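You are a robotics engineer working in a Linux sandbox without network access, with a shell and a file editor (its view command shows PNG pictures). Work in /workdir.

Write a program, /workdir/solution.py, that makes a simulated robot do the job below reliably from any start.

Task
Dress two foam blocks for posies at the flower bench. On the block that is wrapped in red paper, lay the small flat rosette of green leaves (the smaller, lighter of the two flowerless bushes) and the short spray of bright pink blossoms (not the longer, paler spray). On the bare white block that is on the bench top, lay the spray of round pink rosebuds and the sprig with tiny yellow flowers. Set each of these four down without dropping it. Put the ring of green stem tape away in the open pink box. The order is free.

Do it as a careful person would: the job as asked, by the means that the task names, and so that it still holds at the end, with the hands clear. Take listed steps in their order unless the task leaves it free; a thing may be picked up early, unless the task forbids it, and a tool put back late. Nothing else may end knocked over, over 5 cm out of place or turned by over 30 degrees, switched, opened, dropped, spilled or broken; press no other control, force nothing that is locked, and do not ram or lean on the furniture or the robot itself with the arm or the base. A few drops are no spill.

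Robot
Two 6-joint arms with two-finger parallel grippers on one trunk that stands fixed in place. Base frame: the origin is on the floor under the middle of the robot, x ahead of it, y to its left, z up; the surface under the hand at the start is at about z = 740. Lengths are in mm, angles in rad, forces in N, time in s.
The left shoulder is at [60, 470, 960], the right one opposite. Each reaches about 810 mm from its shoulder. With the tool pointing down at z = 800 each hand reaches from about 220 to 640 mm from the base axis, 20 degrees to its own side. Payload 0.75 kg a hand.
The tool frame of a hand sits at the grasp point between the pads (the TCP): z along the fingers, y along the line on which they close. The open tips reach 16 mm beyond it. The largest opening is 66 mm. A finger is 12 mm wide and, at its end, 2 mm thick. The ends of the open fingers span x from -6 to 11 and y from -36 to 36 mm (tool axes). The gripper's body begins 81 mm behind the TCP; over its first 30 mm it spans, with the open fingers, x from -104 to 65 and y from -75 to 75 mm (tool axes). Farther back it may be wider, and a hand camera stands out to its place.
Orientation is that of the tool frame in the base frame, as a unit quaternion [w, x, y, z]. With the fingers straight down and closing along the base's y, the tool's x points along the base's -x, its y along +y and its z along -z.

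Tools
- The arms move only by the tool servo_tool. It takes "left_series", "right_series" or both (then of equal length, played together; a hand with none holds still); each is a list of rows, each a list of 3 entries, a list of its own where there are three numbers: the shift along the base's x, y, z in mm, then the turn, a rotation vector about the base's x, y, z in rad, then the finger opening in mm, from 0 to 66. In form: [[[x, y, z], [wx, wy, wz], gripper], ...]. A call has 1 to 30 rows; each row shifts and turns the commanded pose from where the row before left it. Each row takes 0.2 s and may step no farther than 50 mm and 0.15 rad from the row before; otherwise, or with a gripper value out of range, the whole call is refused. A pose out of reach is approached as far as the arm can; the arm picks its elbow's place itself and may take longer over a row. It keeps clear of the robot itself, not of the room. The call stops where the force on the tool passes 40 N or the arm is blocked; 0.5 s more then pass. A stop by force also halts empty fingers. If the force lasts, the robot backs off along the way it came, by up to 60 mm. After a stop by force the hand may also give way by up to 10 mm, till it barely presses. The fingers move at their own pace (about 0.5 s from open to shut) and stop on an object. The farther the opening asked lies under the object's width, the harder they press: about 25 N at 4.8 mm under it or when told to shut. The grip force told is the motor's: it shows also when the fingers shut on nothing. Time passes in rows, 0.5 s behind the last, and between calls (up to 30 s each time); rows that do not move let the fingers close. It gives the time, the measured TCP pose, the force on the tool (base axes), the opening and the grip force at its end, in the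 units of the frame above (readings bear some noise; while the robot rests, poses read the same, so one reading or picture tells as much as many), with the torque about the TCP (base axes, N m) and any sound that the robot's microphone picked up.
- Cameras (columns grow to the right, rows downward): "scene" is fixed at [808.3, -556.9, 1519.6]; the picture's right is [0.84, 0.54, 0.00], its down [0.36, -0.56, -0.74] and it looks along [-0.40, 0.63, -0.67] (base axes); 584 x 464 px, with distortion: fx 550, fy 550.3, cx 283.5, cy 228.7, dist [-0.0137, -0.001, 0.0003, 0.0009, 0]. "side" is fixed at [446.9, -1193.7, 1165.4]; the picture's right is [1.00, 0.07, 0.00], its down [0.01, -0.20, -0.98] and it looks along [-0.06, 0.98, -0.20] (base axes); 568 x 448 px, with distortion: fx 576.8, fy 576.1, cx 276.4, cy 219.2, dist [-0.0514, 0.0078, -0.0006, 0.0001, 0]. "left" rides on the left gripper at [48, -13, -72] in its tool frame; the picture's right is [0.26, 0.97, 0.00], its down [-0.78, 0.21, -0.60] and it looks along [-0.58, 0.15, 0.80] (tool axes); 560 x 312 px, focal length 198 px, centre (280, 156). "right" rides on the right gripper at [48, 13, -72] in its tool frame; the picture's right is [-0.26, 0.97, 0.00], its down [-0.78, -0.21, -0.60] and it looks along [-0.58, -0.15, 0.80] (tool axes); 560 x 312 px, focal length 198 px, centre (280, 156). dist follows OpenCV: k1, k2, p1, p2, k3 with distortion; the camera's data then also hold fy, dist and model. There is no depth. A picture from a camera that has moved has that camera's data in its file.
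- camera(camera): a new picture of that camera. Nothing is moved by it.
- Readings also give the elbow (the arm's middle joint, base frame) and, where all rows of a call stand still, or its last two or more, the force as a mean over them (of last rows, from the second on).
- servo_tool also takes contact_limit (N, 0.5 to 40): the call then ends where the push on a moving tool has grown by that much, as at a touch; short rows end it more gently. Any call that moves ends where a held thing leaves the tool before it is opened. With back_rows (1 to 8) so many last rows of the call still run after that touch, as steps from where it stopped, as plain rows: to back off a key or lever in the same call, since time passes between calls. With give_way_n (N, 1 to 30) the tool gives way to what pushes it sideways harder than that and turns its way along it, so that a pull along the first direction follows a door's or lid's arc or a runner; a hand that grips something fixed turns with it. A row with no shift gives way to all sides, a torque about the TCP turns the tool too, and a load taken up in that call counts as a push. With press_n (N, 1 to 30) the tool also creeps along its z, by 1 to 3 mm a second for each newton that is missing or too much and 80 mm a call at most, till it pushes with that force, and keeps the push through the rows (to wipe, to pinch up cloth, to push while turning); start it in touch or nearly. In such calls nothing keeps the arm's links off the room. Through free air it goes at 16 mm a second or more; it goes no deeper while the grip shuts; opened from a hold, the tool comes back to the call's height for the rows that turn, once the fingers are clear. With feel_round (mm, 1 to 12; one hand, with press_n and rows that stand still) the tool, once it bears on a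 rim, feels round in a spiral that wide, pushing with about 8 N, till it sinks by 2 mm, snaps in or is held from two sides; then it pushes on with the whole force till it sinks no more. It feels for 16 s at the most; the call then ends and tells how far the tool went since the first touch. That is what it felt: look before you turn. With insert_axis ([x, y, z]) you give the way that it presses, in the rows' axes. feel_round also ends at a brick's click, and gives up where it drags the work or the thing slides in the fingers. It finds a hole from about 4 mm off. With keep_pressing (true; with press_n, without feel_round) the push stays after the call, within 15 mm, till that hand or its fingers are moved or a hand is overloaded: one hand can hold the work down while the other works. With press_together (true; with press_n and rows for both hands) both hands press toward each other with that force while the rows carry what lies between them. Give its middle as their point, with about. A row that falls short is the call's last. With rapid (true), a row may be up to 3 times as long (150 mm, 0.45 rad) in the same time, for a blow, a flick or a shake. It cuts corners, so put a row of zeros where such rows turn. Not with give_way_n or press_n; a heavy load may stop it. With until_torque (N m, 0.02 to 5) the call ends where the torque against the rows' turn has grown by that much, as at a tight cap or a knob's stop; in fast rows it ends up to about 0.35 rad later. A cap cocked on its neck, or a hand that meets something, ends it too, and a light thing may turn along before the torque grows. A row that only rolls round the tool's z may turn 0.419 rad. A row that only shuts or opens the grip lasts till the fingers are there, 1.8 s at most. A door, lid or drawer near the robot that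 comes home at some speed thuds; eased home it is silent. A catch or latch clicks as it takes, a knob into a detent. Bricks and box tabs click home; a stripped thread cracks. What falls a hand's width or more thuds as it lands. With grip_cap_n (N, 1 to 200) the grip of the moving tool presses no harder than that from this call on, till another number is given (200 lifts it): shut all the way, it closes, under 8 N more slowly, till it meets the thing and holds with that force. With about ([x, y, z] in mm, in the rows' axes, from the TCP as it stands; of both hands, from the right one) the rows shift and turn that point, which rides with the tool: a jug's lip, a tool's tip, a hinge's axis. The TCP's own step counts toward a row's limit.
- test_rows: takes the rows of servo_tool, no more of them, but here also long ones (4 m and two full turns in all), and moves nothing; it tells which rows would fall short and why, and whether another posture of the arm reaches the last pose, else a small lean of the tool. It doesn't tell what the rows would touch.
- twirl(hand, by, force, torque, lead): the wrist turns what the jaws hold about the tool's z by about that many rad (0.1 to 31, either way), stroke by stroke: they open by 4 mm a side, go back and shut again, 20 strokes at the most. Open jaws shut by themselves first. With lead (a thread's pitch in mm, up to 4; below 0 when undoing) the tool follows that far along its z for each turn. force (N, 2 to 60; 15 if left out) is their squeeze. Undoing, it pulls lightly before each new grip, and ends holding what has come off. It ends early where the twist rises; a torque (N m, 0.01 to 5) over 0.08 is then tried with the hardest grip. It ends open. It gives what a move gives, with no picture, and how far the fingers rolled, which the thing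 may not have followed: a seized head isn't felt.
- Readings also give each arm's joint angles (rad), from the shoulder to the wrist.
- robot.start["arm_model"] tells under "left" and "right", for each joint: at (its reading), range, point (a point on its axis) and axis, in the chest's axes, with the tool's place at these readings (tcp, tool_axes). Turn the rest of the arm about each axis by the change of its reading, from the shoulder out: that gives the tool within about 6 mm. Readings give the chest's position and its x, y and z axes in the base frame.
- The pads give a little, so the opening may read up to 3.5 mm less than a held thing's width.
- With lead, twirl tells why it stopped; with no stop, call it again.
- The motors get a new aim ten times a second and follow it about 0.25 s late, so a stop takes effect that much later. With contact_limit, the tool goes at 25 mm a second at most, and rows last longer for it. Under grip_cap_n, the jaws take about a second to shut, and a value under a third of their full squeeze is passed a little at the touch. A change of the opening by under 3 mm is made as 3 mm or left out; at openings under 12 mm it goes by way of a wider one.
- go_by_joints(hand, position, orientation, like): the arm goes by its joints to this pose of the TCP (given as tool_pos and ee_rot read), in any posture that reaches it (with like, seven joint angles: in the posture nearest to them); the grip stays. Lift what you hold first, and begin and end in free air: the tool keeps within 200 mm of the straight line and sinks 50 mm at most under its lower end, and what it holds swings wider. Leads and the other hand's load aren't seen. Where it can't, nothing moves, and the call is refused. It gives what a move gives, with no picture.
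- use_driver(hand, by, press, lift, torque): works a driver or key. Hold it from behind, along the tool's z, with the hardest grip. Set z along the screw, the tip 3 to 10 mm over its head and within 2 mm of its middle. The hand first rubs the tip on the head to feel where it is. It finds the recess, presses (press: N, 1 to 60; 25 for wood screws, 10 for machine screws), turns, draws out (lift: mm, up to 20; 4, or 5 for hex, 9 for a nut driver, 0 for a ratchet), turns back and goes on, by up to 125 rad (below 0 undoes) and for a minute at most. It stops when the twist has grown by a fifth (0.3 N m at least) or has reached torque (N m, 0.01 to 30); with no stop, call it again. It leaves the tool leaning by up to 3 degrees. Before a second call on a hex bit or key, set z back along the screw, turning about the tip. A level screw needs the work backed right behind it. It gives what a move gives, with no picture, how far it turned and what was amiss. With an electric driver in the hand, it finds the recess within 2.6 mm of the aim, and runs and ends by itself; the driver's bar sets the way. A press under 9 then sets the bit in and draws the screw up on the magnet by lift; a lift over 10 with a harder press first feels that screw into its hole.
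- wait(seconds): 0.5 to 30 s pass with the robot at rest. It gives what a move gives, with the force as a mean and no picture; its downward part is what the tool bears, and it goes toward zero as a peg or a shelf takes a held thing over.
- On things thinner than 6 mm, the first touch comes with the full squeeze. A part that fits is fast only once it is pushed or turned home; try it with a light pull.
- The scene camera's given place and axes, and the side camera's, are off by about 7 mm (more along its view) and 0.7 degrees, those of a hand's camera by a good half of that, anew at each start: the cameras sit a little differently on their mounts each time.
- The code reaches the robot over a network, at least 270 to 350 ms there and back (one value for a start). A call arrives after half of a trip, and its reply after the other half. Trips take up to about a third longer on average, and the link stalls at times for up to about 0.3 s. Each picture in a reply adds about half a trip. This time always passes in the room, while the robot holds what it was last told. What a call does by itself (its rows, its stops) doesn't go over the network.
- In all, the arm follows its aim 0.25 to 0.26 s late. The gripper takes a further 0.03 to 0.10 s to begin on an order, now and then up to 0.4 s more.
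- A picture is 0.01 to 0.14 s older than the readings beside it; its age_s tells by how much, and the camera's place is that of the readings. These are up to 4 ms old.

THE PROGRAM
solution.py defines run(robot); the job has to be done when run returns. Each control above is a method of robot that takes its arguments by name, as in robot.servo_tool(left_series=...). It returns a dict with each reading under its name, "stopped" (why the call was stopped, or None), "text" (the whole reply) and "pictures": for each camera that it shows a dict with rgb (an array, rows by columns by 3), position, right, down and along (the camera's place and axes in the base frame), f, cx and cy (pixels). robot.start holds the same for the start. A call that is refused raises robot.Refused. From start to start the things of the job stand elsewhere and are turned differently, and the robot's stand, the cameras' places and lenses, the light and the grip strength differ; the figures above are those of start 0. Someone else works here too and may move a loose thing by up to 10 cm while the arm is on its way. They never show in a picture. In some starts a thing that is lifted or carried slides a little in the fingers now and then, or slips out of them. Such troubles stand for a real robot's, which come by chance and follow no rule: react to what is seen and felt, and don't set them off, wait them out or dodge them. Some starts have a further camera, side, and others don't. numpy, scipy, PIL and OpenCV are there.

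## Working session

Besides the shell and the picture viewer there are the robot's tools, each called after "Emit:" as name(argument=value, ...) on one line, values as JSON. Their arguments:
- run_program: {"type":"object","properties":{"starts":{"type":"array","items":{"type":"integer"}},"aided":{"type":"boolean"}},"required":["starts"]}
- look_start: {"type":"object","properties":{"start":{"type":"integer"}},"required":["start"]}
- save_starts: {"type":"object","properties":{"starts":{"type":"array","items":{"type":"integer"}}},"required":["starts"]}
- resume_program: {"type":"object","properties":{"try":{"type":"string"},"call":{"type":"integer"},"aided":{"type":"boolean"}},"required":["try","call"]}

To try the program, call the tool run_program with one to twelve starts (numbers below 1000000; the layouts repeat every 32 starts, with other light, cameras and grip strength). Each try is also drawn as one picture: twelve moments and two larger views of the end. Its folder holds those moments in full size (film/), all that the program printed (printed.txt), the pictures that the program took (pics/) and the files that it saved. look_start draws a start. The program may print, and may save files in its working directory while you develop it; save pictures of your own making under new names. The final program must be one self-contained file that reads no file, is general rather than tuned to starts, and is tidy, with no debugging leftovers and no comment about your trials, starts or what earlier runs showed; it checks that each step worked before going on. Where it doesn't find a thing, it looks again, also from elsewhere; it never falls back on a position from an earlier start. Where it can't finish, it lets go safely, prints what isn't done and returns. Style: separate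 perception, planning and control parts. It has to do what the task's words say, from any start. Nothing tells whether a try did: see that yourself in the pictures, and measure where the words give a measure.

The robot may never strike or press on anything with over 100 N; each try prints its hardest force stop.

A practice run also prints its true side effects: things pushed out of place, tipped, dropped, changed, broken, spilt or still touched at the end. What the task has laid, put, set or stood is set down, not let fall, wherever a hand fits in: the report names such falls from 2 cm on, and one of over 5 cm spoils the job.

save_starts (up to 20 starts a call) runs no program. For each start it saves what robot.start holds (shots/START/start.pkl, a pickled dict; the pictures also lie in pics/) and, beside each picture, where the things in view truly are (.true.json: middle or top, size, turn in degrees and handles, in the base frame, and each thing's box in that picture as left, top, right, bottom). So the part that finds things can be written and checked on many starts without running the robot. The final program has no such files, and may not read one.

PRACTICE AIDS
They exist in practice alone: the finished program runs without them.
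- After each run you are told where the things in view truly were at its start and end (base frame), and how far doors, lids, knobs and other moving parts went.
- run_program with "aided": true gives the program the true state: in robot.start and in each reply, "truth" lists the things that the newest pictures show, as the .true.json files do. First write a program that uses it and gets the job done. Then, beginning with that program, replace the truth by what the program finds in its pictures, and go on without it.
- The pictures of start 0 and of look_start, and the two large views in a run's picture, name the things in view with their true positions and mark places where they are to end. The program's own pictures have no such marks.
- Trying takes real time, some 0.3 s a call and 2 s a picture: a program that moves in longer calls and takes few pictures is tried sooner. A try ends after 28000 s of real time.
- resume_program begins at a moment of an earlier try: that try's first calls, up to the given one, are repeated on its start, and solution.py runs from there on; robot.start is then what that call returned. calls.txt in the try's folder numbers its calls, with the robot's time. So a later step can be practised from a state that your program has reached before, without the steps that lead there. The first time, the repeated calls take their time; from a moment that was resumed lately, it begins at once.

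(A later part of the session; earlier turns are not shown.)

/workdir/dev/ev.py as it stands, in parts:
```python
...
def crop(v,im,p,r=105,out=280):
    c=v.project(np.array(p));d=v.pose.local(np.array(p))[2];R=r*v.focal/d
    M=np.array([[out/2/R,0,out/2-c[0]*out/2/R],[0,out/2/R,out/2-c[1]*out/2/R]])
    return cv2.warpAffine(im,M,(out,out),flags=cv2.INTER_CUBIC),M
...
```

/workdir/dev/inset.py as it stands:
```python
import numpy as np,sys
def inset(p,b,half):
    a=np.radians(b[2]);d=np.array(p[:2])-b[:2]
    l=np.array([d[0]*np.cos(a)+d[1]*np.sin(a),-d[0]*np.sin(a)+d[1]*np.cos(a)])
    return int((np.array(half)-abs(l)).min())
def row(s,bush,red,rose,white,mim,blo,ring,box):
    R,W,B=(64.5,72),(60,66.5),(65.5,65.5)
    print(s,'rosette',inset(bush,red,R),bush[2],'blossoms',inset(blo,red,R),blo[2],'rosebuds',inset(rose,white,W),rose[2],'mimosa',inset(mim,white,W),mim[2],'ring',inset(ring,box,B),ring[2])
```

Emit:
run_program(starts=[128,129,130,131,132,133,134,135])

```text
start 128: the program ran to its end; ended at 558 s after 229 calls; force stops 0; side effects: none; picture: runs/035_start128/film.png
truly, at the start (base frame, mm): light leafy bush middle [251.0, 204.0, 766.0], turned -178.0 degrees; wrapped foam block middle [309.0, 29.0, 761.0], turned -107.0 degrees; rosebud spray middle [397.0, 442.0, 758.0], turned 163.0 degrees; foam block middle [390.0, 190.0, 763.0], turned -90.0 degrees; mimosa sprig middle [539.0, 18.0, 760.0], turned -94.0 degrees; bright blossom spray middle [685.0, 219.0, 766.0], turned -90.0 degrees; green stem tape middle [229.0, -212.0, 746.0], turned -84.0 degrees; gift box middle [370.0, -270.0, 788.0], turned -90.0 degrees; black paper offcut middle [557.0, -147.0, 744.0], its own corners [[483.0, -90.0, 756.0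], [500.0, -205.0, 751.0], [625.0, -229.0, 741.0], [619.0, -65.0, 740.0]], 100% lying open
truly, at the end (base frame, mm): light leafy bush middle [347.0, 39.0, 807.0], turned -172.0 degrees; wrapped foam block middle [308.0, 31.0, 761.0], turned -107.0 degrees; rosebud spray middle [404.0, 203.0, 813.0], turned 42.0 degrees; foam block middle [389.0, 192.0, 763.0], turned -90.0 degrees; mimosa sprig middle [359.0, 227.0, 802.0], turned -39.0 degrees; bright blossom spray middle [290.0, 35.0, 807.0], turned -77.0 degrees; green stem tape middle [363.0, -278.0, 750.0], turned -128.0 degrees; gift box middle [370.0, -270.0, 788.0], turned -90.0 degrees; gold wrapping sheet middle [537.0, -323.0, 747.0], its own corners [[449.0, -251.0, 750.0], [465.0, -412.0, 740.0], [624.0, -398.0, 740.0], [610.0, -234.0, 740.0]], 100% lying open; small grey offcut middle [590.0, -393.0, 747.0], its own corners [[567.0, -328.0, 754.0], [571.0, -396.0, 745.0], [612.0, -504.0, 741.0], [610.0, -343.0, 753.0]], 100% lying open; long grey sheet middle [658.0, -408.0, 744.0], its own corners [[504.0, -302.0, 753.0], [476.0, -449.0, 740.0], [812.0, -514.0, 738.0], [840.0, -366.0, 747.0]], 100% lying open; gold-edged maroon offcut middle [679.0, -352.0, 749.0], its own corners [[529.0, -213.0, 748.0], [505.0, -380.0, 747.0], [844.0, -446.0, 742.0], [837.0, -369.0, 751.0]], 100% lying open

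start 129: the program ran to its end; ended at 500 s after 221 calls; force stops 0; side effects: none; picture: runs/035_start129/film.png
truly, at the start (base frame, mm): light leafy bush middle [287.0, 261.0, 766.0], turned -178.0 degrees; wrapped foam block middle [356.0, 84.0, 761.0], turned 103.0 degrees; rosebud spray middle [407.0, 479.0, 756.0], turned 11.0 degrees; foam block middle [445.0, 262.0, 763.0], turned 9.0 degrees; mimosa sprig middle [590.0, 68.0, 759.0], turned -91.0 degrees; bright blossom spray middle [735.0, 269.0, 766.0], turned -90.0 degrees; green stem tape middle [282.0, -152.0, 746.0], turned 166.0 degrees; gift box middle [335.0, -311.0, 788.0], turned -108.0 degrees
truly, at the end (base frame, mm): light leafy bush middle [389.0, 104.0, 807.0], turned -156.0 degrees; wrapped foam block middle [355.0, 84.0, 761.0], turned 103.0 degrees; rosebud spray middle [409.0, 250.0, 802.0], turned 100.0 degrees; foam block middle [445.0, 262.0, 763.0], turned 9.0 degrees; mimosa sprig middle [461.0, 281.0, 802.0], turned -117.0 degrees; bright blossom spray middle [343.0, 75.0, 807.0], turned -56.0 degrees; green stem tape middle [331.0, -307.0, 750.0], turned 61.0 degrees; gift box middle [335.0, -311.0, 788.0], turned -108.0 degrees; gold wrapping sheet middle [587.0, -273.0, 747.0], its own corners [[499.0, -201.0, 750.0], [515.0, -362.0, 740.0], [674.0, -348.0, 740.0], [660.0, -184.0, 740.0]], 100% lying open; small grey offcut middle [640.0, -343.0, 747.0], its own corners [[617.0, -278.0, 754.0], [621.0, -346.0, 745.0], [662.0, -454.0, 741.0], [660.0, -293.0, 753.0]], 100% lying open
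Setback: the fingers can't get round the tape ring.

start 130: the program ran to its end; ended at 533 s after 222 calls; force stops 0; side effects: none; picture: runs/035_start130/film.png
truly, at the start (base frame, mm): light leafy bush middle [277.0, 283.0, 766.0], turned -90.0 degrees; wrapped foam block middle [350.0, 64.0, 761.0], turned -45.0 degrees; rosebud spray middle [365.0, 496.0, 756.0], turned -82.0 degrees; foam block middle [442.0, 276.0, 763.0], turned 169.0 degrees; mimosa sprig middle [590.0, 68.0, 759.0], turned -91.0 degrees; bright blossom spray middle [735.0, 269.0, 766.0], turned -90.0 degrees; green stem tape middle [340.0, -118.0, 746.0], turned 103.0 degrees; gift box middle [317.0, -289.0, 788.0], turned 38.0 degrees; black paper offcut middle [607.0, -97.0, 744.0], its own corners [[533.0, -40.0, 756.0], [550.0, -155.0, 751.0], [675.0, -179.0, 741.0], [669.0, -15.0, 740.0]], 100% lying open
truly, at the end (base frame, mm): light leafy bush middle [338.0, 31.0, 808.0], turned 65.0 degrees; wrapped foam block middle [349.0, 65.0, 761.0], turned -45.0 degrees; rosebud spray middle [472.0, 286.0, 806.0], turned -88.0 degrees; foam block middle [442.0, 276.0, 763.0], turned 169.0 degrees; mimosa sprig middle [410.0, 269.0, 802.0], turned 48.0 degrees; bright blossom spray middle [357.0, 79.0, 806.0], turned 165.0 degrees; green stem tape middle [318.0, -289.0, 750.0], turned 165.0 degrees; gift box middle [317.0, -289.0, 788.0], turned 38.0 degrees; gold wrapping sheet middle [587.0, -273.0, 747.0], its own corners [[499.0, -201.0, 750.0], [515.0, -362.0, 740.0], [674.0, -348.0, 740.0], [660.0, -184.0, 740.0]], 100% lying open; small grey offcut middle [640.0, -343.0, 747.0], its own corners [[617.0, -278.0, 754.0], [621.0, -346.0,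 745.0], [662.0, -454.0, 741.0], [660.0, -293.0, 753.0]], 100% lying open

start 131: the program ran to its end; ended at 492 s after 213 calls; force stops 0; side effects: none; picture: runs/035_start131/film.png
truly, at the start (base frame, mm): light leafy bush middle [277.0, 283.0, 766.0], turned -90.0 degrees; wrapped foam block middle [410.0, 47.0, 761.0], turned 127.0 degrees; rosebud spray middle [442.0, 476.0, 759.0], turned 133.0 degrees; foam block middle [445.0, 239.0, 763.0], turned -8.0 degrees; mimosa sprig middle [590.0, 68.0, 760.0], turned -92.0 degrees; bright blossom spray middle [735.0, 269.0, 766.0], turned -90.0 degrees; green stem tape middle [276.0, -128.0, 746.0], turned 87.0 degrees; gift box middle [402.0, -340.0, 788.0], turned -13.0 degrees
truly, at the end (base frame, mm): light leafy bush middle [465.0, 38.0, 807.0], turned -163.0 degrees; wrapped foam block middle [406.0, 50.0, 761.0], turned 127.0 degrees; rosebud spray middle [402.0, 239.0, 798.0], turned 87.0 degrees; foam block middle [444.0, 239.0, 763.0], turned -8.0 degrees; mimosa sprig middle [463.0, 257.0, 802.0], turned -144.0 degrees; bright blossom spray middle [398.0, 50.0, 805.0], turned -106.0 degrees; green stem tape middle [394.0, -345.0, 750.0], turned -15.0 degrees; gift box middle [402.0, -340.0, 788.0], turned -13.0 degrees; gold wrapping sheet middle [587.0, -273.0, 747.0], its own corners [[499.0, -201.0, 750.0], [515.0, -362.0, 740.0], [674.0, -348.0, 740.0], [660.0, -184.0, 740.0]], 100% lying open; small grey offcut middle [640.0, -343.0, 747.0], its own corners [[617.0, -278.0, 754.0], [621.0, -346.0, 745.0], [662.0, -454.0, 741.0], [660.0, -293.0, 753.0]], 100% lying open

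start 132: the program ran to its end; ended at 510 s after 210 calls; force stops 0; side effects: none; picture: runs/035_start132/film.png
truly, at the start (base frame, mm): light leafy bush middle [277.0, 283.0, 766.0], turned -90.0 degrees; wrapped foam block middle [422.0, -1.0, 761.0], turned -165.0 degrees; rosebud spray middle [362.0, 506.0, 756.0], turned -134.0 degrees; foam block middle [445.0, 229.0, 763.0], turned 86.0 degrees; mimosa sprig middle [590.0, 68.0, 759.0], turned -91.0 degrees; bright blossom spray middle [735.0, 270.0, 766.0], turned -90.0 degrees; green stem tape middle [282.0, -262.0, 746.0], turned -3.0 degrees; gift box middle [413.0, -254.0, 788.0], turned -1.0 degrees; black paper offcut middle [607.0, -97.0, 744.0], its own corners [[533.0, -40.0, 756.0], [550.0, -154.0, 751.0], [675.0, -178.0, 741.0], [669.0, -15.0, 740.0]], 100% lying open; short maroon offcut middle [636.0, -109.0, 742.0], its own corners [[595.0, -81.0, 742.0], [580.0, -156.0, 748.0], [691.0, -184.0, 741.0], [678.0, -15.0, 740.0]], 100% lying open; gold wrapping sheet middle [587.0, -273.0, 747.0], its own corners [[499.0, -201.0, 750.0], [515.0, -362.0, 740.0], [674.0, -348.0, 740.0], [660.0, -184.0, 740.0]], 100% lying open
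truly, at the end (base frame, mm): light leafy bush middle [402.0, -41.0, 808.0], turned -116.0 degrees; wrapped foam block middle [422.0, -1.0, 761.0], turned -165.0 degrees; rosebud spray middle [466.0, 214.0, 800.0], turned -139.0 degrees; foam block middle [444.0, 230.0, 763.0], turned 86.0 degrees; mimosa sprig middle [419.0, 260.0, 802.0], turned -52.0 degrees; bright blossom spray middle [428.0, 14.0, 805.0], turned 146.0 degrees; green stem tape middle [408.0, -263.0, 750.0], turned -77.0 degrees; gift box middle [413.0, -254.0, 788.0], turned -1.0 degrees; gold wrapping sheet middle [587.0, -273.0, 747.0], its own corners [[499.0, -201.0, 750.0], [515.0, -362.0, 740.0], [674.0, -348.0, 740.0], [660.0, -184.0, 740.0]], 100% lying open; small grey offcut middle [640.0, -343.0, 747.0], its own corners [[617.0, -278.0, 754.0], [622.0, -346.0, 745.0], [662.0, -454.0, 741.0], [660.0, -293.0, 753.0]], 100% lying open

start 133: the program ran to its end; ended at 518 s after 212 calls; force stops 0; side effects: none; picture: runs/035_start133/film.png
truly, at the start (base frame, mm): light leafy bush middle [277.0, 283.0, 766.0], turned -90.0 degrees; wrapped foam block middle [339.0, 75.0, 761.0], turned -179.0 degrees; rosebud spray middle [450.0, 535.0, 756.0], turned 5.0 degrees; foam block middle [439.0, 261.0, 763.0], turned 88.0 degrees; mimosa sprig middle [590.0, 68.0, 759.0], turned -91.0 degrees; bright blossom spray middle [735.0, 269.0, 766.0], turned -90.0 degrees; green stem tape middle [303.0, -160.0, 746.0], turned 129.0 degrees; gift box middle [381.0, -342.0, 788.0], turned -159.0 degrees; black paper offcut middle [607.0, -97.0, 744.0], its own corners [[533.0, -40.0, 756.0], [550.0, -155.0, 751.0], [675.0, -179.0, 741.0], [669.0, -15.0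, 740.0]], 100% lying open
truly, at the end (base frame, mm): light leafy bush middle [357.0, 48.0, 808.0], turned 100.0 degrees; wrapped foam block middle [340.0, 78.0, 761.0], turned -180.0 degrees; rosebud spray middle [429.0, 296.0, 798.0], turned -1.0 degrees; foam block middle [439.0, 261.0, 763.0], turned 88.0 degrees; mimosa sprig middle [455.0, 241.0, 802.0], turned 135.0 degrees; bright blossom spray middle [343.0, 97.0, 807.0], turned -154.0 degrees; green stem tape middle [373.0, -344.0, 750.0], turned -83.0 degrees; gift box middle [381.0, -342.0, 788.0], turned -159.0 degrees; gold wrapping sheet middle [587.0, -273.0, 747.0], its own corners [[499.0, -201.0, 750.0], [515.0, -362.0, 740.0], [674.0, -348.0, 740.0], [660.0, -184.0, 740.0]], 100% lying open; small grey offcut middle [640.0, -343.0, 747.0], its own corners [[617.0, -278.0, 754.0], [621.0, -346.0, 745.0], [662.0, -454.0, 741.0], [660.0, -293.0, 753.0]], 100% lying open

start 134: the program ran to its end; ended at 512 s after 211 calls; force stops 0; side effects: none; picture: runs/035_start134/film.png
truly, at the start (base frame, mm): light leafy bush middle [277.0, 283.0, 766.0], turned -90.0 degrees; wrapped foam block middle [380.0, 47.0, 761.0], turned -56.0 degrees; rosebud spray middle [431.0, 504.0, 756.0], turned -126.0 degrees; foam block middle [435.0, 238.0, 763.0], turned -91.0 degrees; mimosa sprig middle [590.0, 68.0, 759.0], turned -91.0 degrees; bright blossom spray middle [735.0, 270.0, 766.0], turned -90.0 degrees; green stem tape middle [280.0, -120.0, 746.0], turned -90.0 degrees; gift box middle [360.0, -280.0, 788.0], turned -34.0 degrees
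truly, at the end (base frame, mm): light leafy bush middle [422.0, 40.0, 807.0], turned 139.0 degrees; wrapped foam block middle [380.0, 48.0, 761.0], turned -56.0 degrees; rosebud spray middle [456.0, 251.0, 805.0], turned 53.0 degrees; foam block middle [435.0, 238.0, 763.0], turned -91.0 degrees; mimosa sprig middle [403.0, 258.0, 802.0], turned -38.0 degrees; bright blossom spray middle [369.0, 56.0, 805.0], turned -112.0 degrees; green stem tape middle [352.0, -289.0, 750.0], turned -73.0 degrees; gift box middle [360.0, -280.0, 788.0], turned -34.0 degrees; gold wrapping sheet middle [587.0, -273.0, 747.0], its own corners [[499.0, -201.0, 750.0], [515.0, -362.0, 740.0], [674.0, -348.0, 740.0], [660.0, -184.0, 740.0]], 100% lying open; small grey offcut middle [640.0, -343.0, 747.0], its own corners [[617.0, -278.0, 754.0], [622.0, -346.0, 745.0], [662.0, -454.0, 741.0], [660.0, -293.0, 753.0]], 100% lying open

start 135: the program ran to its end; ended at 516 s after 225 calls; force stops 0; side effects: none; picture: runs/035_start135/film.png
truly, at the start (base frame, mm): light leafy bush middle [277.0, 283.0, 766.0], turned -90.0 degrees; wrapped foam block middle [356.0, 75.0, 761.0], turned 172.0 degrees; rosebud spray middle [509.0, 497.0, 758.0], turned -134.0 degrees; foam block middle [435.0, 253.0, 763.0], turned 167.0 degrees; mimosa sprig middle [590.0, 68.0, 760.0], turned -91.0 degrees; bright blossom spray middle [735.0, 270.0, 766.0], turned -90.0 degrees; green stem tape middle [398.0, -110.0, 746.0], turned -153.0 degrees; gift box middle [324.0, -301.0, 788.0], turned -170.0 degrees; black paper offcut middle [607.0, -97.0, 744.0], its own corners [[533.0, -40.0, 756.0], [550.0, -154.0, 751.0], [675.0, -179.0, 741.0], [669.0, -15.0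, 740.0]], 100% lying open; short maroon offcut middle [636.0, -109.0, 742.0], its own corners [[595.0, -81.0, 742.0], [580.0, -156.0, 748.0], [691.0, -184.0, 741.0], [678.0, -15.0, 740.0]], 100% lying open; gold wrapping sheet middle [587.0, -273.0, 747.0], its own corners [[499.0, -201.0, 750.0], [515.0, -362.0, 740.0], [674.0, -348.0, 740.0], [660.0, -184.0, 740.0]], 100% lying open
truly, at the end (base frame, mm): light leafy bush middle [372.0, 41.0, 807.0], turned 81.0 degrees; wrapped foam block middle [356.0, 78.0, 761.0], turned 171.0 degrees; rosebud spray middle [444.0, 234.0, 812.0], turned -43.0 degrees; foam block middle [435.0, 252.0, 763.0], turned 167.0 degrees; mimosa sprig middle [451.0, 274.0, 802.0], turned -153.0 degrees; bright blossom spray middle [360.0, 94.0, 807.0], turned -166.0 degrees; green stem tape middle [323.0, -303.0, 750.0], turned 148.0 degrees; gift box middle [324.0, -301.0, 788.0], turned -170.0 degrees; gold wrapping sheet middle [587.0, -273.0, 747.0], its own corners [[499.0, -201.0, 750.0], [515.0, -362.0, 740.0], [674.0, -348.0, 740.0], [660.0, -184.0, 740.0]], 100% lying open; small grey offcut middle [640.0, -343.0, 747.0], its own corners [[617.0, -278.0, 754.0], [622.0, -346.0, 745.0], [662.0, -454.0, 741.0], [660.0, -293.0, 753.0]], 100% lying open
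Setback: the fingers can't get round the rosebud spray.
```

```bash
cd /workdir; for s in 128 129 130 131 132 133 134 135; do echo "== $s: $(cat runs/035_start$s/printed.txt)"; done; cd dev && python3 - <<'E'
from inset import row
row(128,(347,39,807),(308,31,-107),(404,203,813),(389,192,-90),(359,227,802),(290,35,807),(363,-278,750),(370,-270,-90))
row(129,(389,104,807),(355,84,103),(409,250,802),(445,262,9),(461,281,802),(343,75,807),(331,-307,750),(335,-311,-108))
row(130,(338,31,808),(349,65,-45),(472,286,806),(442,276,169),(410,269,802),(357,79,806),(318,-289,750),(317,-289,38))
row(131,(465,38,807),(406,50,127),(402,239,798),(444,239,-8),(463,257,802),(398,50,805),(394,-345,750),(402,-340,-13))
row(132,(402,-41,808),(422,-1,-165),(466,214,800),(444,230,86),(419,260,802),(428,14,805),(408,-263,750),(413,-254,-1))
row(133,(357,48,808),(340,78,-180),(429,296,798),(439,261,88),(455,241,802),(343,97,807),(373,-344,750),(381,-342,-159))
row(134,(422,40,807),(380,48,-56),(456,251,805),(435,238,-91),(403,258,802),(369,56,805),(352,-289,750),(360,-280,-34))
row(135,(372,41,807),(356,78,171),(444,234,812),(435,252,167),(451,274,802),(360,94,807),(323,-303,750),(324,-301,-170))
E
cd ..; python3 - <<'E'
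from PIL import Image
import glob
ims=[]
for s in range(128,136):
    im=Image.open(f'runs/035_start{s}/film.png').convert('RGB')
    fs=sorted(glob.glob(f'runs/035_start{s}/film/*'))
    if s==128: print(fs)
    ims.append(fs)
E
```

```text
== 128: 
== 129: Setback: the fingers can't get round the tape ring.
== 130: 
== 131: 
== 132: 
== 133: 
== 134: 
== 135: Setback: the fingers can't get round the rosebud spray.
128 rosette 37 807 blossoms 53 807 rosebuds 49 813 mimosa 25 802 ring 57 750
129 rosette 34 807 blossoms 58 807 rosebuds 22 802 mimosa 41 802 ring 60 750
130 rosette 40 808 blossoms 56 806 rosebuds 32 806 mimosa 29 802 ring 64 750
131 rosette 19 807 blossoms 59 805 rosebuds 18 798 mimosa 43 802 ring 58 750
132 rosette 34 808 blossoms 54 805 rosebuds 43 800 mimosa 31 802 ring 56 750
133 rosette 42 808 blossoms 53 807 rosebuds 25 798 mimosa 40 802 ring 57 750
134 rosette 34 807 blossoms 51 805 rosebuds 45 805 mimosa 34 802 ring 53 750
135 rosette 37 807 blossoms 55 807 rosebuds 47 812 mimosa 41 802 ring 63 750
['runs/035_start128/film/00_0s.png', 'runs/035_start128/film/01_35s.png', 'runs/035_start128/film/02_59s.png', 'runs/035_start128/film/03_84s.png', 'runs/035_start128/film/04_108s.png', 'runs/035_start128/film/05_144s.png', 'runs/035_start128/film/06_178s.png', 'runs/035_start128/film/07_231s.png', 'runs/035_start128/film/08_291s.png', 'runs/035_start128/film/09_371s.png', 'runs/035_start128/film/10_468s.png', 'runs/035_start128/film/11_558s.png']
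```

```bash
cd /workdir && mkdir -p view && python3 - <<'E'
from PIL import Image, ImageDraw
import glob
W,H=400,330
m=Image.new('RGB',(W*4,H*4))
for k,s in enumerate(range(120,136)):
    r='034' if s<128 else '035'
    f=sorted(glob.glob(f'runs/{r}_start{s}/film/*'))[-1]
    im=Image.open(f).convert('RGB')
    w,h=im.size
    im=im.crop((int(w*0.12),int(h*0.30),int(w*0.85),int(h*1.0))).resize((W,H),Image.LANCZOS)
    ImageDraw.Draw(im).text((4,4),str(s),fill=(255,255,0))
    m.paste(im,((k%4)*W,(k//4)*H))
m.save('view/ends_034_035.png')
E
```

```text
(no output)
```

View /workdir/view/ends_034_035.png

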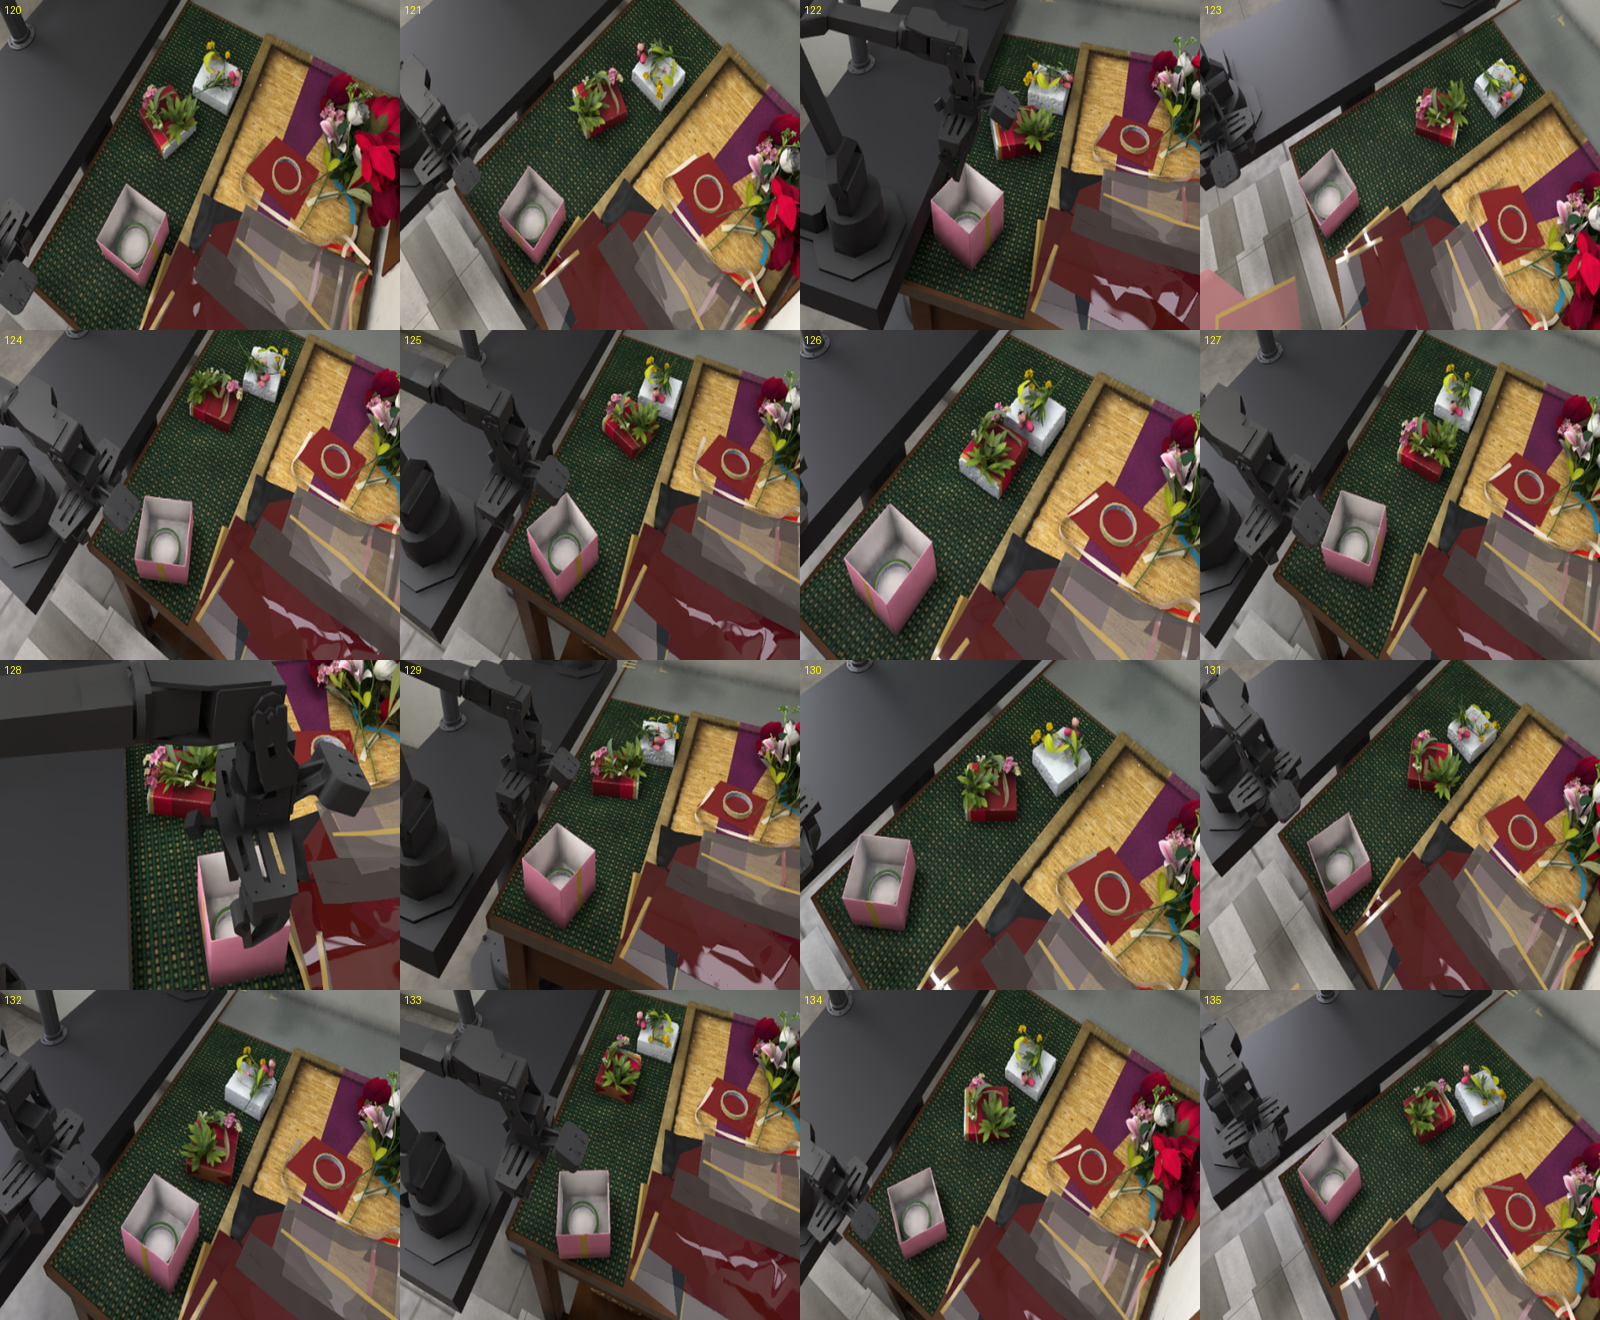

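```bash
cd /workdir && rm -rf __pycache__ && cmp solution.py runs/035_start135/solution.py && cmp solution.py runs/034_start120/solution.py && echo "same file as in the 16 tries"; grep -n -i "truth\|debug\|trial\|imwrite\|np.load\|np.save\|pickle\|open(" solution.py; grep -n "print(" solution.py
```

```text
same file as in the 16 tries
1622:                print(f"Setback: {trouble}.")
1647:        print(f"Setback: {trouble}.")
1656:        print(f"Not done: the {shape.name} is not at the {base.name}.")
```

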